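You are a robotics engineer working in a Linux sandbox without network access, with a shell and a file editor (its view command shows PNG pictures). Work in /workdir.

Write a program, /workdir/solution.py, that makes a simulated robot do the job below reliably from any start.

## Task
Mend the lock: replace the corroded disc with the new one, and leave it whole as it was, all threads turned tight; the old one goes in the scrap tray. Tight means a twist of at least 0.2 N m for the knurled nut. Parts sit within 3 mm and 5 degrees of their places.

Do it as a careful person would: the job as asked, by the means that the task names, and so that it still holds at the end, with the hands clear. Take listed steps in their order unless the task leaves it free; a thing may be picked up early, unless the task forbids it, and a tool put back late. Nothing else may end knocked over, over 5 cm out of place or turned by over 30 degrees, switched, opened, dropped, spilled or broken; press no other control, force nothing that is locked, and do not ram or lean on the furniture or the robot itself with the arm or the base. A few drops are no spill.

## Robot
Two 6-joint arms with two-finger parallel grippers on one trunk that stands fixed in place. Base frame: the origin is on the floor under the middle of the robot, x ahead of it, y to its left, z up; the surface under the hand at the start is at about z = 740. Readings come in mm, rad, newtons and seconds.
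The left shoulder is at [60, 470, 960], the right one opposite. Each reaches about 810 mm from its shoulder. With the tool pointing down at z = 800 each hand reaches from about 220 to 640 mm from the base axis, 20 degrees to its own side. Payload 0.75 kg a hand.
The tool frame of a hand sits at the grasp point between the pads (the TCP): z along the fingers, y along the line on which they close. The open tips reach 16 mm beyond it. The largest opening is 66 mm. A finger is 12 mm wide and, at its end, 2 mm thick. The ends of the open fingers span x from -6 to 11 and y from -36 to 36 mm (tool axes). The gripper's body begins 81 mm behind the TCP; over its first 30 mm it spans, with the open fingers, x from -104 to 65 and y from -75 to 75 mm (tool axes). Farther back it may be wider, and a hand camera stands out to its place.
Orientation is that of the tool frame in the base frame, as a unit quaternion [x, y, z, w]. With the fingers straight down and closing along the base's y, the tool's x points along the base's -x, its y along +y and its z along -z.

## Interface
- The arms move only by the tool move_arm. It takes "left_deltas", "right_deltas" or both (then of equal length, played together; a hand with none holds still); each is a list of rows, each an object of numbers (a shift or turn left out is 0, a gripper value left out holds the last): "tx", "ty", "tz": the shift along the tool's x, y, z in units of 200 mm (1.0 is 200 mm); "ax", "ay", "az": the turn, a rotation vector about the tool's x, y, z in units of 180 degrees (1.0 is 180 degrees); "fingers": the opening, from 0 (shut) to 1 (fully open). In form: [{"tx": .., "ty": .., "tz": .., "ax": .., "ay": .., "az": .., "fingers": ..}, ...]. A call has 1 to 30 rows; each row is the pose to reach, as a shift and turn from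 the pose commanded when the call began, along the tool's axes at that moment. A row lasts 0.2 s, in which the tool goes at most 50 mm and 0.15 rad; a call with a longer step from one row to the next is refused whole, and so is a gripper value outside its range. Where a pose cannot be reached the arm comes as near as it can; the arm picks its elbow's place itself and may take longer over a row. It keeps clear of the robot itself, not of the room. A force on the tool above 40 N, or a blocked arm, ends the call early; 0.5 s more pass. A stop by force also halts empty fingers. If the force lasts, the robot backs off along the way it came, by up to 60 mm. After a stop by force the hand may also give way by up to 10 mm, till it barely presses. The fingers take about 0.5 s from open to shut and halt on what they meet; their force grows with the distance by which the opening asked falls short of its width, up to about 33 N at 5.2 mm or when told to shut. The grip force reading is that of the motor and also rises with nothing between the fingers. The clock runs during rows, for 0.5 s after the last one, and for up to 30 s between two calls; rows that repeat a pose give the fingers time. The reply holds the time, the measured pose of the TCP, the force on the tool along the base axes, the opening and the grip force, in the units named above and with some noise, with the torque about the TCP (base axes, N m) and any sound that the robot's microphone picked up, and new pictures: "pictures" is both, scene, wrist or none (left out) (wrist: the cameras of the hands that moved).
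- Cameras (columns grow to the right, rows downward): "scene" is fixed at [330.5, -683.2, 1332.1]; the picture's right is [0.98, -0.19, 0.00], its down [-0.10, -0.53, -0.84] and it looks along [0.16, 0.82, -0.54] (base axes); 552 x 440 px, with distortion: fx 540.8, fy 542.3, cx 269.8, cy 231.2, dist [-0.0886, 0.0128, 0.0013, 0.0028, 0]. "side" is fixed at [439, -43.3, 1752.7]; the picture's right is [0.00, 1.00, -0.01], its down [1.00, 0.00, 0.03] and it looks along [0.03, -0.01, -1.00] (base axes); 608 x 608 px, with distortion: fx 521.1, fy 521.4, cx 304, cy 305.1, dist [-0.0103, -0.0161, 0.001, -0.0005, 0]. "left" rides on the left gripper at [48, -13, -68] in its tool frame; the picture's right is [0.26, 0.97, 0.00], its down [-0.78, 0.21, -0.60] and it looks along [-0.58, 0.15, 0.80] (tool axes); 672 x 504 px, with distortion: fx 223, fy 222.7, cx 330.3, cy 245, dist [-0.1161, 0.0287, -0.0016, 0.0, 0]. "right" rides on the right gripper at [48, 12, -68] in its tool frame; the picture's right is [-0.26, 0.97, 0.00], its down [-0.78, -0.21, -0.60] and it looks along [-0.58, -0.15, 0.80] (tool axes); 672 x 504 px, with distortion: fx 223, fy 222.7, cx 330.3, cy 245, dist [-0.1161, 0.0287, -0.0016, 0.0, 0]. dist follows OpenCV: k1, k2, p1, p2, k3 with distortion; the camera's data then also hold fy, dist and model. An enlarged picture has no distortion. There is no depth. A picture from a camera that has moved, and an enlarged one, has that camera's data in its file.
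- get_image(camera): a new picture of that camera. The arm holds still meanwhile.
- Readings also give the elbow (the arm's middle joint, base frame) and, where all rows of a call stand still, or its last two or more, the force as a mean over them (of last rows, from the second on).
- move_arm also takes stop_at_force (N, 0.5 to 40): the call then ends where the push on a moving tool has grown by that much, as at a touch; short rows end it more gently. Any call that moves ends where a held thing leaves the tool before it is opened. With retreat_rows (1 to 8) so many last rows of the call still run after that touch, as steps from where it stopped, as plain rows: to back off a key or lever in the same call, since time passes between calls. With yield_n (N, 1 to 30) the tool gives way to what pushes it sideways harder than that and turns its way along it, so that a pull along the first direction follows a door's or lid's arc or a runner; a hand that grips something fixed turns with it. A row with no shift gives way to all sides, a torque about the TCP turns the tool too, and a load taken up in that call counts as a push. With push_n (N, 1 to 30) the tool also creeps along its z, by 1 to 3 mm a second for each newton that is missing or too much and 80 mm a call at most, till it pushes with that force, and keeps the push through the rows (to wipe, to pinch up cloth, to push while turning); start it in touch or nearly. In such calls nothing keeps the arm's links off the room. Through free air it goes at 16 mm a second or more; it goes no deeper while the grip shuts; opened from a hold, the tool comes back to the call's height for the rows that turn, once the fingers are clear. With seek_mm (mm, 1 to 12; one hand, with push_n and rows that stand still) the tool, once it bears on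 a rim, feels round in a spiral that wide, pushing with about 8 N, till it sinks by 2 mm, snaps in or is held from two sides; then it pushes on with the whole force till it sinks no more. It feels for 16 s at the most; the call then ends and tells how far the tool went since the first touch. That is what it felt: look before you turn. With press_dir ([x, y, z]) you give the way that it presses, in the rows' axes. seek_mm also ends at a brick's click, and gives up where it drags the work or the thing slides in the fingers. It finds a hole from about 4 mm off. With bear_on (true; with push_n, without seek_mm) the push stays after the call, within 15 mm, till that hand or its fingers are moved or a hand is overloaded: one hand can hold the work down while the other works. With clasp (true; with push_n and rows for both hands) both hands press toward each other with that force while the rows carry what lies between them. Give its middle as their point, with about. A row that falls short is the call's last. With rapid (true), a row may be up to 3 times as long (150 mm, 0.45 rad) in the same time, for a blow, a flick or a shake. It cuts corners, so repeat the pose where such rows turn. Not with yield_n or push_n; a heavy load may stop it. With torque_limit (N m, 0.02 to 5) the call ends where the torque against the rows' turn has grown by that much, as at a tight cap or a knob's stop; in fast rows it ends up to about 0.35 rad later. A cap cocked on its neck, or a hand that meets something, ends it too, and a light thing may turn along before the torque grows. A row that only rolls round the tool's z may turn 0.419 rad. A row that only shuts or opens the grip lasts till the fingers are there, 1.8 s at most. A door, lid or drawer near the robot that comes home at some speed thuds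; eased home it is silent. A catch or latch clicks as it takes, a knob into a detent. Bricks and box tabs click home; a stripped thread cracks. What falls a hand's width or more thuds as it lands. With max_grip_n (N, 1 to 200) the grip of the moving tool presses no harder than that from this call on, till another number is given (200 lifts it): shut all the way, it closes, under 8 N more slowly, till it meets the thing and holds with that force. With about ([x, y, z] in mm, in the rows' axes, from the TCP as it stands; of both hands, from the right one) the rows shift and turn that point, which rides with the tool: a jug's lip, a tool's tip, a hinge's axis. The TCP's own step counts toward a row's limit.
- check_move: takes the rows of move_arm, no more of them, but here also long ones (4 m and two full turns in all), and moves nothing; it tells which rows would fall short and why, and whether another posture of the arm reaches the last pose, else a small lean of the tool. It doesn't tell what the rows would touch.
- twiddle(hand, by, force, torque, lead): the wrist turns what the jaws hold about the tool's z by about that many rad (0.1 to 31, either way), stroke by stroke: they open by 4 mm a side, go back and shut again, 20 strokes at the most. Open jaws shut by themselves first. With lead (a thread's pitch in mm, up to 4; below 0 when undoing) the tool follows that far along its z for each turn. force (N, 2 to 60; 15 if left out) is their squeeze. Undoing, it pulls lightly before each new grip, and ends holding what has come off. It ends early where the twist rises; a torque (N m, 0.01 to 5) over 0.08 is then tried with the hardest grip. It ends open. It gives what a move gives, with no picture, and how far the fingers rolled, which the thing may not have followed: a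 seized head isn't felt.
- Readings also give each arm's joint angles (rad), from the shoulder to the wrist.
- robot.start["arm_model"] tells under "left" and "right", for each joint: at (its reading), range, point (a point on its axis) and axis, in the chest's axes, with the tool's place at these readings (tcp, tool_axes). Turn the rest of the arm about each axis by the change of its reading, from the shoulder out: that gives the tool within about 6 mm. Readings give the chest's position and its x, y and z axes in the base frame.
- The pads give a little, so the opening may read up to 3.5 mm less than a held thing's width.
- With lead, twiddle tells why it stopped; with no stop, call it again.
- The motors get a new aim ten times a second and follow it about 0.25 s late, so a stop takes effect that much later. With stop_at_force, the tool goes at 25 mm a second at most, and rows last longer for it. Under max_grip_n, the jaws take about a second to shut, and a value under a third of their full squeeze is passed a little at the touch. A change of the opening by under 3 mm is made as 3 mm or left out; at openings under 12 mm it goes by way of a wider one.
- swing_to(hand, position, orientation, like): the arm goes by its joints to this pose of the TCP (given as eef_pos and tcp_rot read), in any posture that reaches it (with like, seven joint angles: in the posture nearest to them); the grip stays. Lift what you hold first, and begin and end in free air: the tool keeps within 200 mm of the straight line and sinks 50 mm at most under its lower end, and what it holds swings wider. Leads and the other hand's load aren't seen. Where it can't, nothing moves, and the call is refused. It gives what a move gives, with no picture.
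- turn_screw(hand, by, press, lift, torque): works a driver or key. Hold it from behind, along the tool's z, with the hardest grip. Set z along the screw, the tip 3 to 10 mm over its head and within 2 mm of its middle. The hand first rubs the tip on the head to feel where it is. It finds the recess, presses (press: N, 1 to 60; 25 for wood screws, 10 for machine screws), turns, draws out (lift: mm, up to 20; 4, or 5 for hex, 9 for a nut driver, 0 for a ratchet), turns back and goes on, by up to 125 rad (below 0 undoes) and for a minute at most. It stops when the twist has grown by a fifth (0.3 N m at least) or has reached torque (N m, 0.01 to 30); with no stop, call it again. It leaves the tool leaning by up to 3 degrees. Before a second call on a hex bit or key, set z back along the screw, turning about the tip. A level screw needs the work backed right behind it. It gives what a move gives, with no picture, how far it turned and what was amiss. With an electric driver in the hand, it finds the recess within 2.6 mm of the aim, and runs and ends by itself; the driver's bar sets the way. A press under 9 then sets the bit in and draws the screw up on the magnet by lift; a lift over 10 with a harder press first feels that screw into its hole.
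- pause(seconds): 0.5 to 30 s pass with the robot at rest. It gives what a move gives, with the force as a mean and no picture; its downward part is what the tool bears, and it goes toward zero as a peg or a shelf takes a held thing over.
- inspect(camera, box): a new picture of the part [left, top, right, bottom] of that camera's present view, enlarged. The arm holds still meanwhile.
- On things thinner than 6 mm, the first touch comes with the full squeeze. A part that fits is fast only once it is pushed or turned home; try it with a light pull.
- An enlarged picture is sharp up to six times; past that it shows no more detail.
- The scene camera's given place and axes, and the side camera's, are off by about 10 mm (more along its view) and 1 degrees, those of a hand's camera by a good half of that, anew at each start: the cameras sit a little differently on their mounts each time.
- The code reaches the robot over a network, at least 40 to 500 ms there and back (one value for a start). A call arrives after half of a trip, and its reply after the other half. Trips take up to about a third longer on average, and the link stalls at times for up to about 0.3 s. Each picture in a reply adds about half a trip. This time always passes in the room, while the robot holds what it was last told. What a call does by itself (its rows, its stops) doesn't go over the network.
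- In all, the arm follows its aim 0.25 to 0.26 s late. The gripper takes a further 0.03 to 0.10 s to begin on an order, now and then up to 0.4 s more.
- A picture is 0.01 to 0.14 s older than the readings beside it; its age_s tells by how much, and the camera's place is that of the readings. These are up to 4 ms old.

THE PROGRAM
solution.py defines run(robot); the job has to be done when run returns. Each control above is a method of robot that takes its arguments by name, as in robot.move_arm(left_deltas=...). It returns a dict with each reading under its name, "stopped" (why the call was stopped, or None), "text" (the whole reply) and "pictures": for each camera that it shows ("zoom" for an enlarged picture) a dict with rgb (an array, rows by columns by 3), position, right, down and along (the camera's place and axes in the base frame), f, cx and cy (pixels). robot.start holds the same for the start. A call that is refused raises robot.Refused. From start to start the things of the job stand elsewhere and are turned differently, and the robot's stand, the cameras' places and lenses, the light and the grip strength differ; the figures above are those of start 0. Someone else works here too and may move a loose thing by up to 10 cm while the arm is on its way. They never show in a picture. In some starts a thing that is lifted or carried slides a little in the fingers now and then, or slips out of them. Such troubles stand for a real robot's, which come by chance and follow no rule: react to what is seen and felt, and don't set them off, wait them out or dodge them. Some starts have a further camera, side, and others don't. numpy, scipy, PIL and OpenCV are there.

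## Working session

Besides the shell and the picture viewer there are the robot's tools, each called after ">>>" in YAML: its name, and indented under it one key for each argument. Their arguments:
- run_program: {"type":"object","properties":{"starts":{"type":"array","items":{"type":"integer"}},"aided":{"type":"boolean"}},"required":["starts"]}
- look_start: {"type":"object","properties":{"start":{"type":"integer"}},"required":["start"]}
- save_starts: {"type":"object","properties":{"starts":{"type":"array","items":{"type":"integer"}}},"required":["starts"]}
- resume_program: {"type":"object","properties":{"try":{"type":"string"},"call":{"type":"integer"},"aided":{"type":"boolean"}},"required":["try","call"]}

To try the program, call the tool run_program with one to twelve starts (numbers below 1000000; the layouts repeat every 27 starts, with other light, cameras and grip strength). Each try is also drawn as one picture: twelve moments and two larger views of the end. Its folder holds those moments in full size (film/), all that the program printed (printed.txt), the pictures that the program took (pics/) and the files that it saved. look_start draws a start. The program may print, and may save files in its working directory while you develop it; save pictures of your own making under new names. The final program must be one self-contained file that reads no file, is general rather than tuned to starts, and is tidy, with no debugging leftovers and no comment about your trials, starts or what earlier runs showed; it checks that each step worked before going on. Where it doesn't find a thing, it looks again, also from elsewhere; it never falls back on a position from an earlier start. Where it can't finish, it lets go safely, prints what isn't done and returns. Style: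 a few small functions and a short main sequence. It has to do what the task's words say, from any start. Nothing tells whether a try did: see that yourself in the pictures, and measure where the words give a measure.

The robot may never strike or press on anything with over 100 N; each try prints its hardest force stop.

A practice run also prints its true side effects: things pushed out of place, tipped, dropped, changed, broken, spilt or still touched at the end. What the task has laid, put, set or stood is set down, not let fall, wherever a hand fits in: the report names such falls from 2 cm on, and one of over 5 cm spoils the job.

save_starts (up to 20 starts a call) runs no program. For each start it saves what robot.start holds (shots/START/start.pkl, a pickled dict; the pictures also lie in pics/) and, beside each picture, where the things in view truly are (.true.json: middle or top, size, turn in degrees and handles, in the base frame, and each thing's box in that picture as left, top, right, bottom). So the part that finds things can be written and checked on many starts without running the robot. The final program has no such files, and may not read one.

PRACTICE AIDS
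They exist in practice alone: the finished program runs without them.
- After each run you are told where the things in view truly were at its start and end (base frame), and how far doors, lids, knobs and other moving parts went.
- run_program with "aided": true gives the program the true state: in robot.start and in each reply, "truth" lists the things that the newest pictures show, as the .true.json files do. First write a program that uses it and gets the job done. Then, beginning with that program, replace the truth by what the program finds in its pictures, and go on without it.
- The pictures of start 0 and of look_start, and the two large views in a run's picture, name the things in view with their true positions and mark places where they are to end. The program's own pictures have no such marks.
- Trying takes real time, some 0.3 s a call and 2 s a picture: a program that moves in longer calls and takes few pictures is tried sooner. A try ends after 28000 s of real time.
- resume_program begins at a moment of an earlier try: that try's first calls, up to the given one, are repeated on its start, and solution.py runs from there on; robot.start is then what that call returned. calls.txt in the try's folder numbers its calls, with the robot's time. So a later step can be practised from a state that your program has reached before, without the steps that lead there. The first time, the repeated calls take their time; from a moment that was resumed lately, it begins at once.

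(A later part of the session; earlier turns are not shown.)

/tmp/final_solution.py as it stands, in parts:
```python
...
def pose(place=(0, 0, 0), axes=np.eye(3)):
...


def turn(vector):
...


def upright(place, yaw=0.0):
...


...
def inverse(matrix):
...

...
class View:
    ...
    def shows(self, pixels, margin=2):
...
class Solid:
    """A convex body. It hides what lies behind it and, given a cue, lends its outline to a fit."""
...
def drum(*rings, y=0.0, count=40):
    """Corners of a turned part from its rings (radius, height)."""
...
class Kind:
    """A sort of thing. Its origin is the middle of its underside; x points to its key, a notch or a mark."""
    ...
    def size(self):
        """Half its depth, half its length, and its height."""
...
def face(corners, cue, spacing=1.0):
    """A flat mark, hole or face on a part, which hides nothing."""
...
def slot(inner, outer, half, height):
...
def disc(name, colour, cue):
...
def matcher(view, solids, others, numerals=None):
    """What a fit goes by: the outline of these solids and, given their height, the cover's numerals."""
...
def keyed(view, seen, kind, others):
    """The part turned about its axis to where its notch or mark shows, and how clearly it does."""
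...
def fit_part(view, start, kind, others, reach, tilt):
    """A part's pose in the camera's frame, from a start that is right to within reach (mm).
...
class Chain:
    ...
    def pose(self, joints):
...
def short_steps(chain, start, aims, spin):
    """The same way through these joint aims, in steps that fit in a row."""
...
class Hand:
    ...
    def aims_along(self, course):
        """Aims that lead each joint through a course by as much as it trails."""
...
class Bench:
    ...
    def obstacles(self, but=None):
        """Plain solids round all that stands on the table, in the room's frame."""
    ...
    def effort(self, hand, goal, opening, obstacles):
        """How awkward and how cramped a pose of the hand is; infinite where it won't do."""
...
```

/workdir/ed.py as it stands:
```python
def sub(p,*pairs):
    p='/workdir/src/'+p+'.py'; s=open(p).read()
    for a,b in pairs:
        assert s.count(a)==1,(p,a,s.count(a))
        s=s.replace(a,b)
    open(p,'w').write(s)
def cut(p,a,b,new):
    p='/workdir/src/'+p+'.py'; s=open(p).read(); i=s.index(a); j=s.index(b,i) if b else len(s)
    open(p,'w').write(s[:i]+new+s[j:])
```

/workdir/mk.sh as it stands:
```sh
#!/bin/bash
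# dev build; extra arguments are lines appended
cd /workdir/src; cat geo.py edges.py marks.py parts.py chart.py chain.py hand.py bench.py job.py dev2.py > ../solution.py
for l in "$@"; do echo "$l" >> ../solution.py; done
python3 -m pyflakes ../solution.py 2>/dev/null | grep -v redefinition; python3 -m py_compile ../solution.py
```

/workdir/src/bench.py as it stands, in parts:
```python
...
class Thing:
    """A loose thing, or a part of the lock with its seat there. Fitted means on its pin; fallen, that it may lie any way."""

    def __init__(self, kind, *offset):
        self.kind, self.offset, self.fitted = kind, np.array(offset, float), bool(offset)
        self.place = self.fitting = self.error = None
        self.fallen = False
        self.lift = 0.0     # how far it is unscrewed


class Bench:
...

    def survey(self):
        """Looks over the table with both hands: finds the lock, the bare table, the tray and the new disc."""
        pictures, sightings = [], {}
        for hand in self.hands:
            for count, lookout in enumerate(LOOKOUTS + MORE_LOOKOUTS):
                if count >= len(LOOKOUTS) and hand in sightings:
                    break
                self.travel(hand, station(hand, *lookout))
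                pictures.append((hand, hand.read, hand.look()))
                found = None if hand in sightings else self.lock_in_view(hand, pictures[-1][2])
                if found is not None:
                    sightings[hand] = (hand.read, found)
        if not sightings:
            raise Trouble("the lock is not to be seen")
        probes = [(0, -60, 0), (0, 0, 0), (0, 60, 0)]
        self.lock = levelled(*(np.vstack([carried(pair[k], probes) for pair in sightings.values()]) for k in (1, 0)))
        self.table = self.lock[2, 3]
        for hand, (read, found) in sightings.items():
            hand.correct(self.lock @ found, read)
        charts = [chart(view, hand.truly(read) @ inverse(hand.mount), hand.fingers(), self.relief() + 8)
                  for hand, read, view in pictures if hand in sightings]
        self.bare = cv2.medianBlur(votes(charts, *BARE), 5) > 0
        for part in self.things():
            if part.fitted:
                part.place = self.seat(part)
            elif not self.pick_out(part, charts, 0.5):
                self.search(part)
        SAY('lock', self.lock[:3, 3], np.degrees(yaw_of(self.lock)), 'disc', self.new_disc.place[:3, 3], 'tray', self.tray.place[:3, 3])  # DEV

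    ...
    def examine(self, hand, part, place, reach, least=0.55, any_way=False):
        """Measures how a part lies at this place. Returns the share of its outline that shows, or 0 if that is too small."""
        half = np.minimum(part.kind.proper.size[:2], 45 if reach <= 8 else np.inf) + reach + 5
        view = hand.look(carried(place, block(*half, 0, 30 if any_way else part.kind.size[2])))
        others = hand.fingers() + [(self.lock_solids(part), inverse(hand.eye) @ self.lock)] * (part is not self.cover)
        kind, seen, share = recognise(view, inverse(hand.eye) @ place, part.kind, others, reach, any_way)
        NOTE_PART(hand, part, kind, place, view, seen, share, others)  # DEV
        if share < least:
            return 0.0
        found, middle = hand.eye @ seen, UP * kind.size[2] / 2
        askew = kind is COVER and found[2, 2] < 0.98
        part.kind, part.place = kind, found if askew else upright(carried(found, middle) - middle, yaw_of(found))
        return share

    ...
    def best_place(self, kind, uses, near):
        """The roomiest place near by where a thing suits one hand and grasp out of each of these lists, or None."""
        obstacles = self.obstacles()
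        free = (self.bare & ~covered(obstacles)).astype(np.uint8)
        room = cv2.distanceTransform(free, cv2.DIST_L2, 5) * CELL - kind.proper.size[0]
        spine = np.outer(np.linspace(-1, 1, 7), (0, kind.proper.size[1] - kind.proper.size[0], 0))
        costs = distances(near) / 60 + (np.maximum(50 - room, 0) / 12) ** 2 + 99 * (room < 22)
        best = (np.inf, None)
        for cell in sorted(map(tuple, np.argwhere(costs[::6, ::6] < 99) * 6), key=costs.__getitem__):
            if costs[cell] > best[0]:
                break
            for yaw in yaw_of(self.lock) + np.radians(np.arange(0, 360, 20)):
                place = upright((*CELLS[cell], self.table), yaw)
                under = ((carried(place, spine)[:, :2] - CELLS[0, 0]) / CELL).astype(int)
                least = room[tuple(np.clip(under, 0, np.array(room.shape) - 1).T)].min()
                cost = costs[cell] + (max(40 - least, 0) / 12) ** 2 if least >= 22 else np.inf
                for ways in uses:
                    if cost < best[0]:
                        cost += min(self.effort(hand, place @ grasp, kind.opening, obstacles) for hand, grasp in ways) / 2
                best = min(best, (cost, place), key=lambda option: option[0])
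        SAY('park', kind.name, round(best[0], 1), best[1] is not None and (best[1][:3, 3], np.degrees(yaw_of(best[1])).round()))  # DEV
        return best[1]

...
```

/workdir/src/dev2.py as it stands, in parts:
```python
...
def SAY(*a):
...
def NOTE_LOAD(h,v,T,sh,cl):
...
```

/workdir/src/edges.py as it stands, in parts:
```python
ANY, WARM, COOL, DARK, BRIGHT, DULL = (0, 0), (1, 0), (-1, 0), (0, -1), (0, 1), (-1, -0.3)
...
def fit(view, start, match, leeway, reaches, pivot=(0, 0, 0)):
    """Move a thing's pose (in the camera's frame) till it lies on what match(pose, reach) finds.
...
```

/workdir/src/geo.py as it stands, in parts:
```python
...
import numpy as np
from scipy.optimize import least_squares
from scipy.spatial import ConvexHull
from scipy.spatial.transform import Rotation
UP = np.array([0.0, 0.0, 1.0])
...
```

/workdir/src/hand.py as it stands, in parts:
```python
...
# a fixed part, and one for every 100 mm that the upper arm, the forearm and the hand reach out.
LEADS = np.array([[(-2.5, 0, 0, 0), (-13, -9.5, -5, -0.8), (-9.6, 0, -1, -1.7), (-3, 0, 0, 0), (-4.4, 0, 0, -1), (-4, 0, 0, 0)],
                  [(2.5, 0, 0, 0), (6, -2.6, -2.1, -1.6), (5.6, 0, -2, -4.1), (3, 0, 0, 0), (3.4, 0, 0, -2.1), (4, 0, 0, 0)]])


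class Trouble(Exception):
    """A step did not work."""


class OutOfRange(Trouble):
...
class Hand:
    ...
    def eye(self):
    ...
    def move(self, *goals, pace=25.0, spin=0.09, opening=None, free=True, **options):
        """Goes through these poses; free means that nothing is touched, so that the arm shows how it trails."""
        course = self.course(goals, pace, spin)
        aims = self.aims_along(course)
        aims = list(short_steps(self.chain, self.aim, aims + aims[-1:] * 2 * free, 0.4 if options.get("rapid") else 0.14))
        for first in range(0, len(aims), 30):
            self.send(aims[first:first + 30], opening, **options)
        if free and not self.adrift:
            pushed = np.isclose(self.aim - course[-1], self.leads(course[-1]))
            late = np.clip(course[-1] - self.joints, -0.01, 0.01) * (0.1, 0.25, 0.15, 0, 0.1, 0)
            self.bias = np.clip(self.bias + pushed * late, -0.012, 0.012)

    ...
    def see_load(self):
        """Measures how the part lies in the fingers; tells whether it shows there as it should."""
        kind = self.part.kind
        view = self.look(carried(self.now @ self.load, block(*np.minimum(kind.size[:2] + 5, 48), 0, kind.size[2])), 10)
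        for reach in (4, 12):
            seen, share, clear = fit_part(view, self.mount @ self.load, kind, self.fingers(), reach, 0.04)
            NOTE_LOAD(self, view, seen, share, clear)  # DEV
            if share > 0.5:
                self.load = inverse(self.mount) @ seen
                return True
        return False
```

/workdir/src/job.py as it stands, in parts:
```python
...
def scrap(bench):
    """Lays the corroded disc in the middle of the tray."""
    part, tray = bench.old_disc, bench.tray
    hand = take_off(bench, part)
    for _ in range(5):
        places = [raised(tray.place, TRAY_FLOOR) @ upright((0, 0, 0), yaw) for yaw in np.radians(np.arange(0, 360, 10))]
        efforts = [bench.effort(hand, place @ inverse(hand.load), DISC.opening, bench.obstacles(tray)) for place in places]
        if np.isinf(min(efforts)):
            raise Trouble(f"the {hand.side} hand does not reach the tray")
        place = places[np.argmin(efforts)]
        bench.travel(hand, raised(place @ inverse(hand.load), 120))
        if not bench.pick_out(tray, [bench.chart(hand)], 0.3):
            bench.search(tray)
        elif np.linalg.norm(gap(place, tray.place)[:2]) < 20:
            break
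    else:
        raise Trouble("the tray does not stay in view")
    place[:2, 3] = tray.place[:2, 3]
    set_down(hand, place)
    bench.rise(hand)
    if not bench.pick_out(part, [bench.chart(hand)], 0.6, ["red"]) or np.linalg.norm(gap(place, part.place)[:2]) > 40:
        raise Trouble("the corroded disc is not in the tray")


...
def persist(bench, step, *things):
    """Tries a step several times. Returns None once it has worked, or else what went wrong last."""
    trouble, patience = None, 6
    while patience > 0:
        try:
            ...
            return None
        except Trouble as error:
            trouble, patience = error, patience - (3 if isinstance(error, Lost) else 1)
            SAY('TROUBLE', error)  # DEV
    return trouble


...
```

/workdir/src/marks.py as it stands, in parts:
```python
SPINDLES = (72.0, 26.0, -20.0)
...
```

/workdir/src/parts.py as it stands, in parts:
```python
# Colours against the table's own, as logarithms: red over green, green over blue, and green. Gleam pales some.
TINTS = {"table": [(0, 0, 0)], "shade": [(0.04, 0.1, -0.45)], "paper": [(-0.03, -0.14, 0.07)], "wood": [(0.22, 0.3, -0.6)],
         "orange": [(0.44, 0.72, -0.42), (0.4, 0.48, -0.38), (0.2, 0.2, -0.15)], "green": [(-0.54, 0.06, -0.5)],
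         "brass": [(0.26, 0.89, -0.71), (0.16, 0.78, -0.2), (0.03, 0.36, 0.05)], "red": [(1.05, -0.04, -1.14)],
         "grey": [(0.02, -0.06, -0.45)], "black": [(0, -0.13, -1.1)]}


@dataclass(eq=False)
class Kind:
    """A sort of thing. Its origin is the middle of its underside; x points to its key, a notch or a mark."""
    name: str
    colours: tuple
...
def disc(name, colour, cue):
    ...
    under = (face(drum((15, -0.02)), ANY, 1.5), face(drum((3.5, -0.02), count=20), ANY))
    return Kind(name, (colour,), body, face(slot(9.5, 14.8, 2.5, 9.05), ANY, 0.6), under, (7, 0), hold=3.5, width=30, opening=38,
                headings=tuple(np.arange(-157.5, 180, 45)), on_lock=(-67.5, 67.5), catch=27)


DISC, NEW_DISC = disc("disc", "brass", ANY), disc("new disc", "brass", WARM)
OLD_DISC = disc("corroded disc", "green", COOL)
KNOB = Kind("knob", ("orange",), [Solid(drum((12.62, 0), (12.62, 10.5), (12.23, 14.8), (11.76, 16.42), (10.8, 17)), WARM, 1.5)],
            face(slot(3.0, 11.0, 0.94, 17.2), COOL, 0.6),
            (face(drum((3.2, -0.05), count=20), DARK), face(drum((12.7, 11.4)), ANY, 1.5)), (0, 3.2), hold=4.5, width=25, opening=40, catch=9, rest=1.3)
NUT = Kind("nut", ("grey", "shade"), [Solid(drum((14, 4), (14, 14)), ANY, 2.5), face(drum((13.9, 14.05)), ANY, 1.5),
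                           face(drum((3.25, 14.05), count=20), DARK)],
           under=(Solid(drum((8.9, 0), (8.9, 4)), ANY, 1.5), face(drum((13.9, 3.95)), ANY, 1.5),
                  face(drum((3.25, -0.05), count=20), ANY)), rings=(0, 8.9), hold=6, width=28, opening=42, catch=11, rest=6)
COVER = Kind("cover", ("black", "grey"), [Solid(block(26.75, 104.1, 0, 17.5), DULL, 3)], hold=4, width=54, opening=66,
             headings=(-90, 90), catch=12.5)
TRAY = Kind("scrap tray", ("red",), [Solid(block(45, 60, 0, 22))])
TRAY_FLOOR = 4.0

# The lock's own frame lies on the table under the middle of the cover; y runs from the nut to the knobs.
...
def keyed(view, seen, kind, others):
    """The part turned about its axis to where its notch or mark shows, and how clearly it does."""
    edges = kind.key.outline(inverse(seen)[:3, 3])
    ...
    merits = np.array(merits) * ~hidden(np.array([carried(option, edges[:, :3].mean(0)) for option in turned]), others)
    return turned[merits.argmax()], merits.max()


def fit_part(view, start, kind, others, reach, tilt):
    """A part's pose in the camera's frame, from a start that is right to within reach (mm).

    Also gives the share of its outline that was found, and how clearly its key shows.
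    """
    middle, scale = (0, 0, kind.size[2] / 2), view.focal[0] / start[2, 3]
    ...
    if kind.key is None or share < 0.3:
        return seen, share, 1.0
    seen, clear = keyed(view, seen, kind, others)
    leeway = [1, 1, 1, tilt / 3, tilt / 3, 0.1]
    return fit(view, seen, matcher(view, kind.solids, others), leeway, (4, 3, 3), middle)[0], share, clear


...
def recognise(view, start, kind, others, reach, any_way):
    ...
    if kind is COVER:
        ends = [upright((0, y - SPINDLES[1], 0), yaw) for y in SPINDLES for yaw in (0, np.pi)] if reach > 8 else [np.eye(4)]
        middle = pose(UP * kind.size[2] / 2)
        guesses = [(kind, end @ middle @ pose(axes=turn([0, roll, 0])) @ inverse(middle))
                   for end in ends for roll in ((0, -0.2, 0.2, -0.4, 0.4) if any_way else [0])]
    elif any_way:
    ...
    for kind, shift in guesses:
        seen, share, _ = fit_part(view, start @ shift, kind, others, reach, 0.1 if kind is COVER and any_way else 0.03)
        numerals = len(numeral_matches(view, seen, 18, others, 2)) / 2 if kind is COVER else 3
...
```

```bash
cd /workdir && cp -r src bak/src_040b && cat > /tmp/e.py <<'EOF'
from ed import *
sub('geo',("from scipy.optimize import least_squares\n",""))
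cut('parts','TINTS = {','\n\n\n@dataclass','''TINTS = {"table": [(0, 0, 0)], "shade": [(0.04, 0.1, -0.45)], "paper": [(-0.03, -0.14, 0.07)],
         "wood": [(0.22, 0.3, -0.6)], "orange": [(0.44, 0.72, -0.42), (0.4, 0.48, -0.38), (0.2, 0.2, -0.15)],
         "green": [(-0.54, 0.06, -0.5)], "brass": [(0.26, 0.89, -0.71), (0.16, 0.78, -0.2), (0.03, 0.36, 0.05)],
         "red": [(1.05, -0.04, -1.14)], "grey": [(0.02, -0.06, -0.45)], "black": [(0, -0.13, -1.1)]}''')
cut('parts','    return Kind(name, (colour,), body','\n\n\nDISC, NEW','''    return Kind(name, (colour,), body, face(slot(9.5, 14.8, 2.5, 9.05), ANY, 0.6), under, rings=(7, 0),
                hold=3.5, width=30, opening=38, headings=tuple(np.arange(-157.5, 180, 45)), on_lock=(-67.5, 67.5),
                catch=27)''')
cut('parts','KNOB = Kind(','COVER = Kind','''KNOB = Kind("knob", ("orange",),
            body=[Solid(drum((12.62, 0), (12.62, 10.5), (12.23, 14.8), (11.76, 16.42), (10.8, 17)), WARM, 1.5)],
            key=face(slot(3.0, 11.0, 0.94, 17.2), COOL, 0.6),
            under=(face(drum((3.2, -0.05), count=20), DARK), face(drum((12.7, 11.4)), ANY, 1.5)),
            rings=(0, 3.2), hold=4.5, width=25, opening=40, catch=9, rest=1.3)
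NUT = Kind("nut", ("grey", "shade"),
           body=[Solid(drum((14, 4), (14, 14)), ANY, 2.5), face(drum((13.9, 14.05)), ANY, 1.5),
                 face(drum((3.25, 14.05), count=20), DARK)],
           under=(Solid(drum((8.9, 0), (8.9, 4)), ANY, 1.5), face(drum((13.9, 3.95)), ANY, 1.5),
                  face(drum((3.25, -0.05), count=20), ANY)),
           rings=(0, 8.9), hold=6, width=28, opening=42, catch=11, rest=6)
''')
sub('parts',
('''    """The part turned about its axis to where its notch or mark shows, and how clearly it does."""''','''    """The part turned about its axis to where its notch or mark shows best."""'''),
("    return turned[merits.argmax()], merits.max()","    return turned[merits.argmax()]"),
('''    """A part's pose in the camera's frame, from a start that is right to within reach (mm).

    Also gives the share of its outline that was found, and how clearly its key shows.
    """''','''    """A part's pose in the camera's frame, from a start within reach (mm), and the share of its outline that shows."""'''),
('''        return seen, share, 1.0
    seen, clear = keyed(view, seen, kind, others)
    leeway = [1, 1, 1, tilt / 3, tilt / 3, 0.1]
    return fit(view, seen, matcher(view, kind.solids, others), leeway, (4, 3, 3), middle)[0], share, clear''',
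'''        return seen, share
    seen, leeway = keyed(view, seen, kind, others), [1, 1, 1, tilt / 3, tilt / 3, 0.1]
    return fit(view, seen, matcher(view, kind.solids, others), leeway, (4, 3, 3), middle)[0], share'''),
('''        ends = [upright((0, y - SPINDLES[1], 0), yaw) for y in SPINDLES for yaw in (0, np.pi)] if reach > 8 else [np.eye(4)]
        middle = pose(UP * kind.size[2] / 2)
        guesses = [(kind, end @ middle @ pose(axes=turn([0, roll, 0])) @ inverse(middle))
                   for end in ends for roll in ((0, -0.2, 0.2, -0.4, 0.4) if any_way else [0])]''',
'''        ends = [upright((0, y - SPINDLES[1], 0), yaw) for y in SPINDLES for yaw in (0, np.pi)]
        middle, rolls = pose(UP * kind.size[2] / 2), (0, -0.2, 0.2, -0.4, 0.4) if any_way else [0]
        guesses = [(kind, end @ middle @ pose(axes=turn([0, roll, 0])) @ inverse(middle))
                   for end in (ends if reach > 8 else [np.eye(4)]) for roll in rolls]'''),
("        seen, share, _ = fit_part(","        seen, share = fit_part("))
cut('hand','LEADS = np.array','\n\n\nclass Trouble','''LEADS = np.array([
    [(-2.5, 0, 0, 0), (-13, -9.5, -5, -0.8), (-9.6, 0, -1, -1.7), (-3, 0, 0, 0), (-4.4, 0, 0, -1), (-4, 0, 0, 0)],
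    [(2.5, 0, 0, 0), (6, -2.6, -2.1, -1.6), (5.6, 0, -2, -4.1), (3, 0, 0, 0), (3.4, 0, 0, -2.1), (4, 0, 0, 0)]])''')
sub('hand',
('''        aims = self.aims_along(course)
        aims = list(short_steps(self.chain, self.aim, aims + aims[-1:] * 2 * free, 0.4 if options.get("rapid") else 0.14))''',
'''        aims, most = self.aims_along(course), 0.4 if options.get("rapid") else 0.14
        aims = list(short_steps(self.chain, self.aim, aims + aims[-1:] * 2 * free, most))'''),
("seen, share, clear = fit_part(","seen, share = fit_part("),
("NOTE_LOAD(self, view, seen, share, clear)","NOTE_LOAD(self, view, seen, share, 1.0)"))
sub('bench',
('''    """A loose thing, or a part of the lock with its seat there. Fitted means on its pin; fallen, that it may lie any way."""''',
'''    """A loose thing, or a part of the lock with its seat there."""'''),
('''        self.kind, self.offset, self.fitted = kind, np.array(offset, float), bool(offset)
        self.place = self.fitting = self.error = None
        self.fallen = False
        self.lift = 0.0     # how far it is unscrewed
''','''        self.kind, self.offset = kind, np.array(offset, float)
        self.place = self.fitting = None
        self.error = None               # that of the hand which took it off the lock
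        self.fitted = bool(offset)      # it is on its pin
        self.fallen = False             # it may lie any way
        self.lift = 0.0                 # how far it is unscrewed
'''),
('''"""Measures how a part lies at this place. Returns the share of its outline that shows, or 0 if that is too small."""''',
 '''"""Measures how a part lies at this place. Returns the share of its outline that shows, or 0 if too small."""'''),
('''                    if cost < best[0]:
                        cost += min(self.effort(hand, place @ grasp, kind.opening, obstacles) for hand, grasp in ways) / 2
''','''                    if cost < best[0]:
                        efforts = [self.effort(hand, place @ grasp, kind.opening, obstacles) for hand, grasp in ways]
                        cost += min(efforts) / 2
'''),
('''    def survey(self):
        """Looks over the table with both hands: finds the lock, the bare table, the tray and the new disc."""
        pictures, sightings = [], {}
''','''    def look_round(self):
        """Pictures of the table from both hands; and, of each hand that sees the lock, its pose as read and as seen."""
        pictures, sightings = [], {}
'''),
('''                    sightings[hand] = (hand.read, found)
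        if not sightings:
''','''                    sightings[hand] = (hand.read, found)
        return pictures, sightings

    def survey(self):
        """Finds the lock, the bare table, the tray and the new disc."""
        pictures, sightings = self.look_round()
        if not sightings:
'''))
sub('job',
('''        efforts = [bench.effort(hand, place @ inverse(hand.load), DISC.opening, bench.obstacles(tray)) for place in places]
''','''        obstacles = bench.obstacles(tray)
        efforts = [bench.effort(hand, place @ inverse(hand.load), DISC.opening, obstacles) for place in places]
'''),
('''        except Trouble as error:
            trouble, patience''','''        except (Trouble, ValueError, cv2.error) as error:
            trouble, patience'''),
('''            SAY('TROUBLE', error)  # DEV''','''            SAY('TROUBLE', error, '' if isinstance(error, Trouble) else 'CRASH ' + __import__('traceback').format_exc())  # DEV'''))
EOF
PYTHONPATH=. python3 /tmp/e.py && grep -n "fit_part(\|keyed(" src/*.py | grep -v "^src/e[0-9]" && python3 final.py /tmp/x.py && ./mk.sh
```

```text
src/hand.py:306:            seen, share = fit_part(view, self.mount @ self.load, kind, self.fingers(), reach, 0.04)
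src/parts.py:129:def keyed(view, seen, kind, others):
src/parts.py:143:def fit_part(view, start, kind, others, reach, tilt):
src/parts.py:153:    seen, leeway = keyed(view, seen, kind, others), [1, 1, 1, tilt / 3, tilt / 3, 0.1]
src/parts.py:175:        seen = fit_part(view, start, ringed, others, reach, 0.03)[0]
src/parts.py:180:        seen, share = fit_part(view, start @ shift, kind, others, reach, 0.1 if kind is COVER and any_way else 0.03)
unused []
undefined set()
1792 lines
```

>>> run_program:
  starts: [410,413,417,421,424,427,406,411,414,416,428,430]
  aided: true

```text
start 410: the program ran to its end; ended at 1168 s after 700 calls; force stops 0; side effects: none; picture: runs/041_start410/film.png
truly, at the start (base frame, mm): disc middle [553.0, 17.0, 746.0], turned -146.0 degrees; lock cover middle [467.0, 22.0, 781.0], turned -90.0 degrees; knurled nut middle [467.0, -52.0, 797.0], turned -90.0 degrees; lock knob middle [467.0, 95.0, 799.0], turned -90.0 degrees; lock knob middle [467.0, 49.0, 799.0], turned -90.0 degrees; lock knob middle [467.0, 3.0, 799.0], turned -90.0 degrees; scrap top [411.0, 283.0, 744.0], turned -126.0 degrees; scrap tray middle [411.0, 283.0, 751.0], turned -126.0 degrees
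truly, at the end (base frame, mm): disc middle [467.0, 48.0, 779.0], turned -90.0 degrees; lock cover middle [466.0, 23.0, 781.0], turned -90.0 degrees; knurled nut middle [467.0, -52.0, 797.0], turned 63.0 degrees; lock knob middle [467.0, 95.0, 799.0], turned -91.0 degrees; lock knob middle [467.0, 48.0, 799.0], turned -89.0 degrees; lock knob middle [467.0, 2.0, 799.0], turned -89.0 degrees; corroded disc middle [414.0, 276.0, 750.0], turned -97.0 degrees; scrap top [411.0, 283.0, 744.0], turned -126.0 degrees; scrap tray middle [411.0, 283.0, 751.0], turned -126.0 degrees
The lock is mended.

start 413: the program ran to its end; ended at 1275 s after 715 calls; force stops 0; side effects: none; picture: runs/041_start413/film.png
truly, at the start (base frame, mm): disc middle [559.0, 113.0, 746.0], turned -176.0 degrees; lock cover middle [467.0, 22.0, 781.0], turned -90.0 degrees; knurled nut middle [467.0, -52.0, 797.0], turned -90.0 degrees; lock knob middle [467.0, 95.0, 799.0], turned -90.0 degrees; lock knob middle [467.0, 49.0, 799.0], turned -90.0 degrees; lock knob middle [467.0, 3.0, 799.0], turned -90.0 degrees; scrap top [385.0, 306.0, 744.0], turned -76.0 degrees; scrap tray middle [385.0, 306.0, 751.0], turned -76.0 degrees; leaflet middle [738.0, 45.0, 873.0], turned -86.0 degrees
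truly, at the end (base frame, mm): disc middle [467.0, 95.0, 779.0], turned -90.0 degrees; disc middle [466.0, 48.0, 779.0], turned -90.0 degrees; lock cover middle [466.0, 23.0, 781.0], turned -90.0 degrees; knurled nut middle [353.0, -205.0, 747.0], turned 102.0 degrees; lock knob middle [329.0, 180.0, 748.0], turned -112.0 degrees; lock knob middle [316.0, 109.0, 748.0], turned -92.0 degrees; lock knob middle [495.0, 229.0, 748.0], turned -52.0 degrees; corroded disc middle [387.0, 302.0, 750.0], turned -117.0 degrees; scrap top [385.0, 306.0, 744.0], turned -76.0 degrees; scrap tray middle [385.0, 306.0, 751.0], turned -76.0 degrees; leaflet middle [519.0, -296.0, 775.0], turned -73.0 degrees
Gave up: no hand gets at the nut. Not done: screw the nut tight; press on knob 1; press on knob 2; press on knob 3.

start 417: the program ran to its end; ended at 1139 s after 644 calls; force stops 0; side effects: none; picture: runs/041_start417/film.png
truly, at the start (base frame, mm): disc middle [564.0, -82.0, 746.0], turned 159.0 degrees; lock cover middle [467.0, 22.0, 781.0], turned -90.0 degrees; knurled nut middle [467.0, -52.0, 797.0], turned -90.0 degrees; lock knob middle [467.0, 95.0, 799.0], turned -90.0 degrees; lock knob middle [467.0, 49.0, 799.0], turned -90.0 degrees; lock knob middle [467.0, 3.0, 799.0], turned -90.0 degrees; scrap top [374.0, 270.0, 744.0], turned -74.0 degrees; scrap tray middle [374.0, 270.0, 751.0], turned -74.0 degrees
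truly, at the end (base frame, mm): disc middle [467.0, 95.0, 779.0], turned -90.0 degrees; disc middle [468.0, 48.0, 779.0], turned -90.0 degrees; disc middle [467.0, 3.0, 779.0], turned -90.0 degrees; lock cover middle [467.0, 23.0, 781.0], turned -90.0 degrees; knurled nut middle [467.0, -52.0, 797.0], turned 72.0 degrees; lock knob middle [467.0, 94.0, 799.0], turned -90.0 degrees; lock knob middle [467.0, 48.0, 799.0], turned -89.0 degrees; lock knob middle [467.0, 3.0, 799.0], turned -92.0 degrees; corroded disc middle [380.0, 269.0, 750.0], turned -99.0 degrees; scrap top [374.0, 270.0, 744.0], turned -74.0 degrees; scrap tray middle [374.0, 270.0, 751.0], turned -74.0 degrees
The lock is mended.

start 421: the program ran to its end; ended at 1163 s after 664 calls; force stops 0; side effects: none; picture: runs/041_start421/film.png
truly, at the start (base frame, mm): disc middle [557.0, 17.0, 746.0], turned -46.0 degrees; lock cover middle [467.0, 23.0, 781.0], turned -90.0 degrees; knurled nut middle [467.0, -51.0, 797.0], turned -90.0 degrees; lock knob middle [467.0, 95.0, 799.0], turned -90.0 degrees; lock knob middle [467.0, 49.0, 799.0], turned -90.0 degrees; lock knob middle [467.0, 3.0, 799.0], turned -90.0 degrees; scrap top [409.0, 278.0, 744.0], turned -85.0 degrees; scrap tray middle [409.0, 278.0, 751.0], turned -85.0 degrees; leaflet middle [741.0, -53.0, 873.0], turned -104.0 degrees
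truly, at the end (base frame, mm): disc middle [467.0, 49.0, 779.0], turned -90.0 degrees; lock cover middle [467.0, 22.0, 781.0], turned -90.0 degrees; knurled nut middle [467.0, -51.0, 797.0], turned 65.0 degrees; lock knob middle [467.0, 95.0, 799.0], turned -90.0 degrees; lock knob middle [467.0, 49.0, 799.0], turned -90.0 degrees; lock knob middle [467.0, 3.0, 799.0], turned -90.0 degrees; corroded disc middle [416.0, 279.0, 750.0], turned -86.0 degrees; scrap top [410.0, 278.0, 744.0], turned -85.0 degrees; scrap tray middle [410.0, 278.0, 751.0], turned -85.0 degrees
The lock is mended.

start 424: the program ran to its end; ended at 1238 s after 695 calls; force stops 0; side effects: none; picture: runs/041_start424/film.png
truly, at the start (base frame, mm): disc middle [615.0, -213.0, 746.0], turned 58.0 degrees; lock cover middle [467.0, 22.0, 781.0], turned -90.0 degrees; knurled nut middle [467.0, -52.0, 797.0], turned -90.0 degrees; lock knob middle [467.0, 95.0, 799.0], turned -90.0 degrees; lock knob middle [467.0, 49.0, 799.0], turned -90.0 degrees; lock knob middle [467.0, 3.0, 799.0], turned -90.0 degrees; scrap top [437.0, 287.0, 744.0], turned -96.0 degrees; scrap tray middle [437.0, 287.0, 751.0], turned -96.0 degrees; leaflet middle [731.0, 135.0, 873.0], turned -87.0 degrees
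truly, at the end (base frame, mm): disc middle [467.0, 48.0, 779.0], turned -90.0 degrees; lock cover middle [468.0, 22.0, 781.0], turned -90.0 degrees; knurled nut middle [467.0, -52.0, 797.0], turned 62.0 degrees; lock knob middle [467.0, 94.0, 799.0], turned -90.0 degrees; lock knob middle [467.0, 49.0, 799.0], turned -90.0 degrees; lock knob middle [467.0, 3.0, 799.0], turned -90.0 degrees; corroded disc middle [440.0, 284.0, 750.0], turned -76.0 degrees; scrap top [437.0, 287.0, 744.0], turned -96.0 degrees; scrap tray middle [437.0, 287.0, 751.0], turned -96.0 degrees
The lock is mended.

start 427: the program ran to its end; ended at 1180 s after 731 calls; force stops 0; side effects: none; picture: runs/041_start427/film.png
truly, at the start (base frame, mm): disc middle [249.0, 56.0, 746.0], turned -113.0 degrees; lock cover middle [467.0, 23.0, 781.0], turned -90.0 degrees; knurled nut middle [467.0, -51.0, 797.0], turned -90.0 degrees; lock knob middle [467.0, 95.0, 799.0], turned -90.0 degrees; lock knob middle [467.0, 49.0, 799.0], turned -90.0 degrees; lock knob middle [467.0, 3.0, 799.0], turned -90.0 degrees; scrap top [434.0, 269.0, 744.0], turned -104.0 degrees; scrap tray middle [434.0, 269.0, 751.0], turned -104.0 degrees
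truly, at the end (base frame, mm): disc middle [467.0, 49.0, 779.0], turned -90.0 degrees; lock cover middle [467.0, 23.0, 781.0], turned -90.0 degrees; knurled nut middle [467.0, -51.0, 797.0], turned 73.0 degrees; lock knob middle [467.0, 95.0, 799.0], turned -90.0 degrees; lock knob middle [467.0, 49.0, 799.0], turned -90.0 degrees; lock knob middle [467.0, 3.0, 799.0], turned -89.0 degrees; corroded disc middle [435.0, 268.0, 750.0], turned -53.0 degrees; scrap top [434.0, 269.0, 744.0], turned -104.0 degrees; scrap tray middle [434.0, 269.0, 751.0], turned -104.0 degrees
The lock is mended.

start 406: the program ran to its end; ended at 2306 s after 1253 calls; force stops 0; side effects: none; picture: runs/041_start406/film.png
truly, at the start (base frame, mm): disc middle [277.0, -110.0, 746.0], turned -108.0 degrees; lock cover middle [467.0, 72.0, 781.0], turned -90.0 degrees; knurled nut middle [467.0, -2.0, 797.0], turned -90.0 degrees; lock knob middle [467.0, 144.0, 799.0], turned -90.0 degrees; lock knob middle [467.0, 98.0, 799.0], turned -90.0 degrees; lock knob middle [467.0, 53.0, 799.0], turned -90.0 degrees; scrap top [411.0, 363.0, 744.0], turned -109.0 degrees; scrap tray middle [411.0, 363.0, 751.0], turned -109.0 degrees
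truly, at the end (base frame, mm): disc middle [467.0, 145.0, 779.0], turned -90.0 degrees; disc middle [467.0, 98.0, 779.0], turned -90.0 degrees; disc middle [467.0, 53.0, 779.0], turned -90.0 degrees; lock cover middle [467.0, 73.0, 781.0], turned -90.0 degrees; knurled nut middle [467.0, -2.0, 797.0], turned 24.0 degrees; lock knob middle [467.0, 144.0, 799.0], turned -89.0 degrees; lock knob middle [467.0, 98.0, 799.0], turned -89.0 degrees; lock knob middle [467.0, 52.0, 799.0], turned -89.0 degrees; corroded disc middle [415.0, 367.0, 750.0], turned -35.0 degrees; scrap top [411.0, 363.0, 744.0], turned -109.0 degrees; scrap tray middle [411.0, 363.0, 751.0], turned -109.0 degrees
The lock is mended.

start 411: the program ran to its end; ended at 1199 s after 774 calls; force stops 0; side effects: none; picture: runs/041_start411/film.png
truly, at the start (base frame, mm): disc middle [329.0, -19.0, 746.0], turned -92.0 degrees; lock cover middle [467.0, 72.0, 781.0], turned -90.0 degrees; knurled nut middle [467.0, -2.0, 797.0], turned -90.0 degrees; lock knob middle [467.0, 144.0, 799.0], turned -90.0 degrees; lock knob middle [467.0, 98.0, 799.0], turned -90.0 degrees; lock knob middle [467.0, 53.0, 799.0], turned -90.0 degrees; scrap top [413.0, 360.0, 744.0], turned -115.0 degrees; scrap tray middle [413.0, 360.0, 751.0], turned -115.0 degrees
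truly, at the end (base frame, mm): disc middle [467.0, 98.0, 779.0], turned -90.0 degrees; lock cover middle [467.0, 72.0, 781.0], turned -90.0 degrees; knurled nut middle [467.0, -2.0, 797.0], turned 34.0 degrees; lock knob middle [467.0, 144.0, 799.0], turned -89.0 degrees; lock knob middle [467.0, 98.0, 799.0], turned -91.0 degrees; lock knob middle [467.0, 53.0, 799.0], turned -88.0 degrees; corroded disc middle [414.0, 360.0, 750.0], turned -76.0 degrees; scrap top [413.0, 360.0, 744.0], turned -115.0 degrees; scrap tray middle [413.0, 360.0, 751.0], turned -115.0 degrees
The lock is mended.

start 414: the program ran to its end; ended at 1121 s after 660 calls; force stops 0; side effects: none; picture: runs/041_start414/film.png
truly, at the start (base frame, mm): disc middle [267.0, -39.0, 746.0], turned 79.0 degrees; lock cover middle [467.0, 22.0, 781.0], turned -90.0 degrees; knurled nut middle [467.0, -52.0, 797.0], turned -90.0 degrees; lock knob middle [467.0, 95.0, 799.0], turned -90.0 degrees; lock knob middle [467.0, 49.0, 799.0], turned -90.0 degrees; lock knob middle [467.0, 3.0, 799.0], turned -90.0 degrees; scrap top [448.0, 292.0, 744.0], turned -89.0 degrees; scrap tray middle [448.0, 292.0, 751.0], turned -89.0 degrees; leaflet middle [692.0, 148.0, 873.0], turned -108.0 degrees
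truly, at the end (base frame, mm): disc middle [467.0, 48.0, 779.0], turned -89.0 degrees; lock cover middle [467.0, 22.0, 781.0], turned -90.0 degrees; knurled nut middle [467.0, -52.0, 797.0], turned 67.0 degrees; lock knob middle [467.0, 94.0, 799.0], turned -90.0 degrees; lock knob middle [467.0, 48.0, 799.0], turned -89.0 degrees; lock knob middle [467.0, 2.0, 799.0], turned -89.0 degrees; corroded disc middle [453.0, 288.0, 750.0], turned -69.0 degrees; scrap top [448.0, 292.0, 744.0], turned -89.0 degrees; scrap tray middle [448.0, 292.0, 751.0], turned -89.0 degrees
The lock is mended.

start 416: the program ran to its end; ended at 1318 s after 799 calls; force stops 0; side effects: none; picture: runs/041_start416/film.png
truly, at the start (base frame, mm): disc middle [421.0, -192.0, 746.0], turned -147.0 degrees; lock cover middle [467.0, 22.0, 781.0], turned -90.0 degrees; knurled nut middle [467.0, -52.0, 797.0], turned -90.0 degrees; lock knob middle [467.0, 95.0, 799.0], turned -90.0 degrees; lock knob middle [467.0, 49.0, 799.0], turned -90.0 degrees; lock knob middle [467.0, 3.0, 799.0], turned -90.0 degrees; scrap top [427.0, 288.0, 744.0], turned -104.0 degrees; scrap tray middle [427.0, 288.0, 751.0], turned -104.0 degrees; leaflet middle [699.0, 138.0, 873.0], turned -106.0 degrees
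truly, at the end (base frame, mm): disc middle [467.0, 95.0, 779.0], turned -90.0 degrees; disc middle [467.0, 49.0, 779.0], turned -90.0 degrees; disc middle [467.0, 3.0, 779.0], turned -90.0 degrees; lock cover middle [466.0, 23.0, 781.0], turned -90.0 degrees; knurled nut middle [467.0, -52.0, 797.0], turned 62.0 degrees; lock knob middle [467.0, 94.0, 799.0], turned -90.0 degrees; lock knob middle [467.0, 48.0, 799.0], turned -89.0 degrees; lock knob middle [467.0, 2.0, 799.0], turned -88.0 degrees; corroded disc middle [430.0, 286.0, 750.0], turned -16.0 degrees; scrap top [427.0, 288.0, 744.0], turned -104.0 degrees; scrap tray middle [427.0, 288.0, 751.0], turned -104.0 degrees
The lock is mended.

start 428: the program ran to its end; ended at 1246 s after 695 calls; force stops 0; side effects: none; picture: runs/041_start428/film.png
truly, at the start (base frame, mm): disc middle [348.0, 11.0, 746.0], turned -144.0 degrees; lock cover middle [467.0, 73.0, 781.0], turned -90.0 degrees; knurled nut middle [467.0, -1.0, 797.0], turned -90.0 degrees; lock knob middle [467.0, 145.0, 799.0], turned -90.0 degrees; lock knob middle [467.0, 99.0, 799.0], turned -90.0 degrees; lock knob middle [467.0, 53.0, 799.0], turned -90.0 degrees; scrap top [443.0, 331.0, 744.0], turned -96.0 degrees; scrap tray middle [443.0, 331.0, 751.0], turned -96.0 degrees; leaflet middle [736.0, 174.0, 873.0], turned -70.0 degrees
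truly, at the end (base frame, mm): disc middle [467.0, 145.0, 779.0], turned -90.0 degrees; disc middle [467.0, 99.0, 779.0], turned -91.0 degrees; lock cover middle [466.0, 73.0, 781.0], turned -90.0 degrees; knurled nut middle [467.0, -1.0, 797.0], turned 62.0 degrees; lock knob middle [467.0, 145.0, 799.0], turned -89.0 degrees; lock knob middle [467.0, 99.0, 799.0], turned -90.0 degrees; lock knob middle [467.0, 53.0, 799.0], turned -89.0 degrees; corroded disc middle [445.0, 332.0, 750.0], turned -47.0 degrees; scrap top [443.0, 331.0, 744.0], turned -96.0 degrees; scrap tray middle [443.0, 331.0, 751.0], turned -96.0 degrees
The lock is mended.

start 430: the program ran to its end; ended at 1127 s after 664 calls; force stops 1, the hardest at 48 N; side effects: none; picture: runs/041_start430/film.png
truly, at the start (base frame, mm): disc middle [434.0, -165.0, 746.0], turned -76.0 degrees; lock cover middle [467.0, 22.0, 781.0], turned -90.0 degrees; knurled nut middle [467.0, -52.0, 797.0], turned -90.0 degrees; lock knob middle [467.0, 95.0, 799.0], turned -90.0 degrees; lock knob middle [467.0, 49.0, 799.0], turned -90.0 degrees; lock knob middle [467.0, 3.0, 799.0], turned -90.0 degrees; scrap top [445.0, 341.0, 744.0], turned -53.0 degrees; scrap tray middle [445.0, 341.0, 751.0], turned -53.0 degrees
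truly, at the end (base frame, mm): disc middle [467.0, 48.0, 779.0], turned -90.0 degrees; lock cover middle [466.0, 22.0, 781.0], turned -90.0 degrees; knurled nut middle [467.0, -52.0, 797.0], turned 71.0 degrees; lock knob middle [467.0, 94.0, 799.0], turned -89.0 degrees; lock knob middle [467.0, 48.0, 799.0], turned -89.0 degrees; lock knob middle [467.0, 2.0, 799.0], turned -88.0 degrees; corroded disc middle [450.0, 340.0, 750.0], turned -71.0 degrees; scrap top [445.0, 341.0, 744.0], turned -53.0 degrees; scrap tray middle [445.0, 341.0, 751.0], turned -53.0 degrees
The lock is mended.
```

```bash
cd /workdir && grep -E "TROUBLE|CRASH" runs/041_*/dev.txt | cut -c1-220; grep -E "=====|grasp|park|candidate|examine|TROUBLE" runs/041_start413/dev.txt | tail -60 | cut -c1-230
```

```text
runs/041_start406/dev.txt:[492] TROUBLE the new disc can't be taken the right way 
runs/041_start406/dev.txt:[688] TROUBLE the new disc can't be taken the right way 
runs/041_start413/dev.txt:[373] TROUBLE the cover does not lie in the fingers as it should 
runs/041_start413/dev.txt:[466] TROUBLE the cover does not go on its pin 
runs/041_start413/dev.txt:[602] TROUBLE the nut is not to be seen 
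runs/041_start413/dev.txt:[689] TROUBLE no hand gets at the nut 
runs/041_start413/dev.txt:[702] TROUBLE no hand gets at the nut 
runs/041_start413/dev.txt:[709] TROUBLE no hand gets at the nut 
runs/041_start416/dev.txt:[189] TROUBLE the right arm was stopped: stopped in row 7 (right hand): the held thing left the tool; the commanded pose is now the measured one 
runs/041_start416/dev.txt:[262] TROUBLE the left arm was stopped: stopped in row 8 (left hand): the held thing left the tool; the commanded pose is now the measured one 
runs/041_start416/dev.txt:[374] TROUBLE the left arm was stopped: stopped in row 7 (left hand): the held thing left the tool; the commanded pose is now the measured one 
runs/041_start416/dev.txt:[391] TROUBLE the left arm was stopped: stopped in row 7 (left hand): the held thing left the tool; the commanded pose is now the measured one 
runs/041_start430/dev.txt:[210] TROUBLE the left arm was stopped: stopped in row 9 (left hand): the force on the tool passed its limit at 48 N (the readings are from after the stop); the commanded pose is now the measure
[657]   examine nut side 0.25 [ 13.4 -12.2   4.4] [-0.3  0.1 76.9] at [567.4 -64.2 743.7] 105.2 T[ 353. -205.  747.] z740.0 y102.0 t0
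[657] candidate nut 0.4 [410. -74.] was [439.9 133.6]
[658]   examine nut side 0.24 [15.2 -0.2 -0.5] [ 0.3 -0.6 -5.7] at [425.2 -74.2 738.9] 22.6 T[ 353. -205.  747.] z740.0 y102.0 t0
[658] candidate nut 0.44 [646.  -6.] was [439.9 133.6]
[659]   examine nut up 0.0 [ -5.2 -17.4  -2.3] [-0.  0.  0.] at [640.8 -23.4 737. ] 28.3 T[ 353. -205.  747.] z740.0 y102.0 t0
[662] candidate nut 0.36 [406.  44.] was [439.9 133.6]
[663]   examine nut side 0.6 [12.4 12.3 -4.3] [  0.5  -2.4 -32.4] at [418.4  56.3 735. ] -4.1 T[ 353. -205.  747.] z740.0 y102.0 t0
[663] candidate nut 0.35 [406.   2.] was [439.9 133.6]
[664]   examine nut side 0.49 [ 1.7 14.5  3.1] [  1.3   0.1 128.7] at [407.7  16.5 742.4] 157.1 T[ 353. -205.  747.] z740.0 y102.0 t0
[664] candidate nut 0.35 [402. -22.] was [439.9 133.6]
[665]   examine nut side 0.35 [ 8.6 10.   4.9] [  2.5   0.  127.2] at [410.6 -12.  744.2] 155.5 T[ 353. -205.  747.] z740.0 y102.0 t0
[665] candidate nut 0.3 [508.  44.] was [439.9 133.6]
[666]   examine nut up 0.0 [-11.1   3.3  -1.2] [ 0. -0.  0.] at [496.9  47.3 738.2] 28.3 T[ 353. -205.  747.] z740.0 y102.0 t0
[666] candidate nut 0.46 [ 480. -144.] was [439.9 133.6]
[667]   examine nut side 0.19 [ 1.1  7.8 -0.7] [  0.2   0.6 -90. ] at [ 481.1 -136.2  738.6] -61.7 T[ 353. -205.  747.] z740.0 y102.0 t0
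[672] candidate nut 0.53 [504. 128.] was [439.9 133.6]
[673]   examine nut side 0.63 [-11.9 -12.1   4.6] [  0.1   0.  136.3] at [492.1 115.9 743.9] 164.6 T[ 353. -205.  747.] z740.0 y102.0 t0
[673] candidate nut 0.48 [504.  96.] was [439.9 133.6]
[674]   examine nut side 0.45 [-10.8  13.1   2. ] [  0.1  -0.5 -29.8] at [493.2 109.1 769.8] -1.5 T[ 353. -205.  747.] z740.0 y102.0 t0
[674] candidate nut 0.47 [504.  70.] was [439.9 133.6]
[675]   examine nut side 0.42 [-11.7  -1.8  -4.9] [ -0.    0.  -11.7] at [492.3  68.2 762.8] 16.6 T[ 353. -205.  747.] z740.0 y102.0 t0
[675] candidate nut 0.34 [454. 148.] was [439.9 133.6]
[676]   examine nut side 0.45 [ 5.4 -2.8 -2.9] [  0.3  -1.7 -29.5] at [459.4 145.2 736.4] -1.2 T[ 353. -205.  747.] z740.0 y102.0 t0
[676] candidate nut 0.41 [490. 220.] was [439.9 133.6]
[677]   examine nut side 0.42 [-4.  -1.2  6. ] [  3.7  -0.6 104.8] at [486.  218.8 745.3] 133.2 T[ 353. -205.  747.] z740.0 y102.0 t0
[680] candidate nut 0.61 [446. 144.] was [439.9 133.6]
[681]   examine nut side 0.37 [  3.6 -13.1  -6.5] [   0.5    0.9 -122.1] at [449.6 130.9 761.2] -93.8 T[ 353. -205.  747.] z740.0 y102.0 t0
[681] candidate nut 0.53 [664. 280.] was [439.9 133.6]
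[682]   examine nut up 0.0 [ 1.8 -8.3  5.8] [-0. -0.  0.] at [665.8 271.7 745.2] 28.3 T[ 353. -205.  747.] z740.0 y102.0 t0
[682] candidate nut 0.37 [310. 110.] was [439.9 133.6]
[683]   examine nut side 0.45 [-0.7 -4.2 -5.6] [  1.5  -0.3 105.1] at [309.3 105.8 733.7] 133.4 T[ 353. -205.  747.] z740.0 y102.0 t0
[683] candidate nut 0.35 [326. 176.] was [439.9 133.6]
[684]   examine nut flip 0.43 [-4.1 -0.1  2.1] [ 0.7  0.3 -0. ] at [321.9 175.9 741.4] 28.3 T[ 353. -205.  747.] z740.0 y102.0 t0
[684] candidate nut 0.26 [404. 106.] was [439.9 133.6]
[687] candidate nut 0.41 [452. 152.] was [439.9 133.6]
[688]   examine nut side 0.55 [  3.1 -11.8  -4.1] [ 0.1 -0.1 -2.2] at [455.1 140.2 735.2] 26.1 T[ 353. -205.  747.] z740.0 y102.0 t0
[688] candidate nut 0.5 [560. -80.] was [439.9 133.6]
[689]   examine nut side 0.22 [-18.1  -0.3   3.8] [ -0.1  -0.4 -73.9] at [541.9 -80.3 743.1] -45.6 T[ 353. -205.  747.] z740.0 y102.0 t0
[689] candidate nut 0.29 [412. 118.] was [439.9 133.6]
[689] grasp nut left inf 28.0 0.4
[689] TROUBLE no hand gets at the nut 
[694] candidate nut 0.6 [448. 150.] was [439.9 133.6]
[695]   examine nut side 0.48 [ -7.9 -13.9  -5.7] [-0.   0.  89.2] at [440.1 136.1 733.7] 117.6 T[ 353. -205.  747.] z740.0 y102.0 t0
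[695] candidate nut 0.44 [310. 106.] was [439.9 133.6]
[696]   examine nut side 0.42 [-0.8  1.4 -8. ] [  -1.4   -2.4 -121.2] at [309.2 107.4 731.3] -92.9 T[ 353. -205.  747.] z740.0 y102.0 t0
[696] candidate nut 0.41 [322. 176.] was [439.9 133.6]
[697]   examine nut side 0.41 [ 1.6  1.5 -6.7] [  -1.2   -1.6 -134.2] at [323.6 177.5 732.7] -105.9 T[ 353. -205.  747.] z740.0 y102.0 t0
[697] candidate nut 0.33 [490. 134.] was [439.9 133.6]
[698]   examine nut side 0.41 [-12.2   1.9  -3.4] [  -2.6   -4.2 -121.9] at [477.8 135.9 764.4] -93.6 T[ 353. -205.  747.] z740.0 y102.0 t0
[698] candidate nut 0.28 [478. 104.] was [439.9 133.6]
[701] candidate nut 0.6 [452. 146.] was [439.9 133.6]
[702]   examine nut side 0.75 [  1.6 -11.2  -4.8] [   0.1    0.1 -167.3] at [453.6 134.8 734.5] -139.0 T[ 353. -205.  747.] z740.0 y102.0 t0
[702] grasp nut left inf -139.0 0.4
[702] TROUBLE no hand gets at the nut 
[707] candidate nut 0.59 [450. 148.] was [453.6 134.8]
[708]   examine nut side 0.54 [  9.5 -10.7  -2.1] [  -0.    -0.  -151.6] at [459.5 137.3 737.2] 69.4 T[ 353. -205.  747.] z740.0 y102.0 t0
[708] candidate nut 0.39 [494. 112.] was [453.6 134.8]
[709]   examine nut side 0.86 [-11.4  -9.   -7.1] [ -0.3  -0.1 134.6] at [482.6 103.  760.6] -4.4 T[ 353. -205.  747.] z740.0 y102.0 t0
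[709] grasp nut left inf -4.0 0.4
[709] TROUBLE no hand gets at the nut 
```

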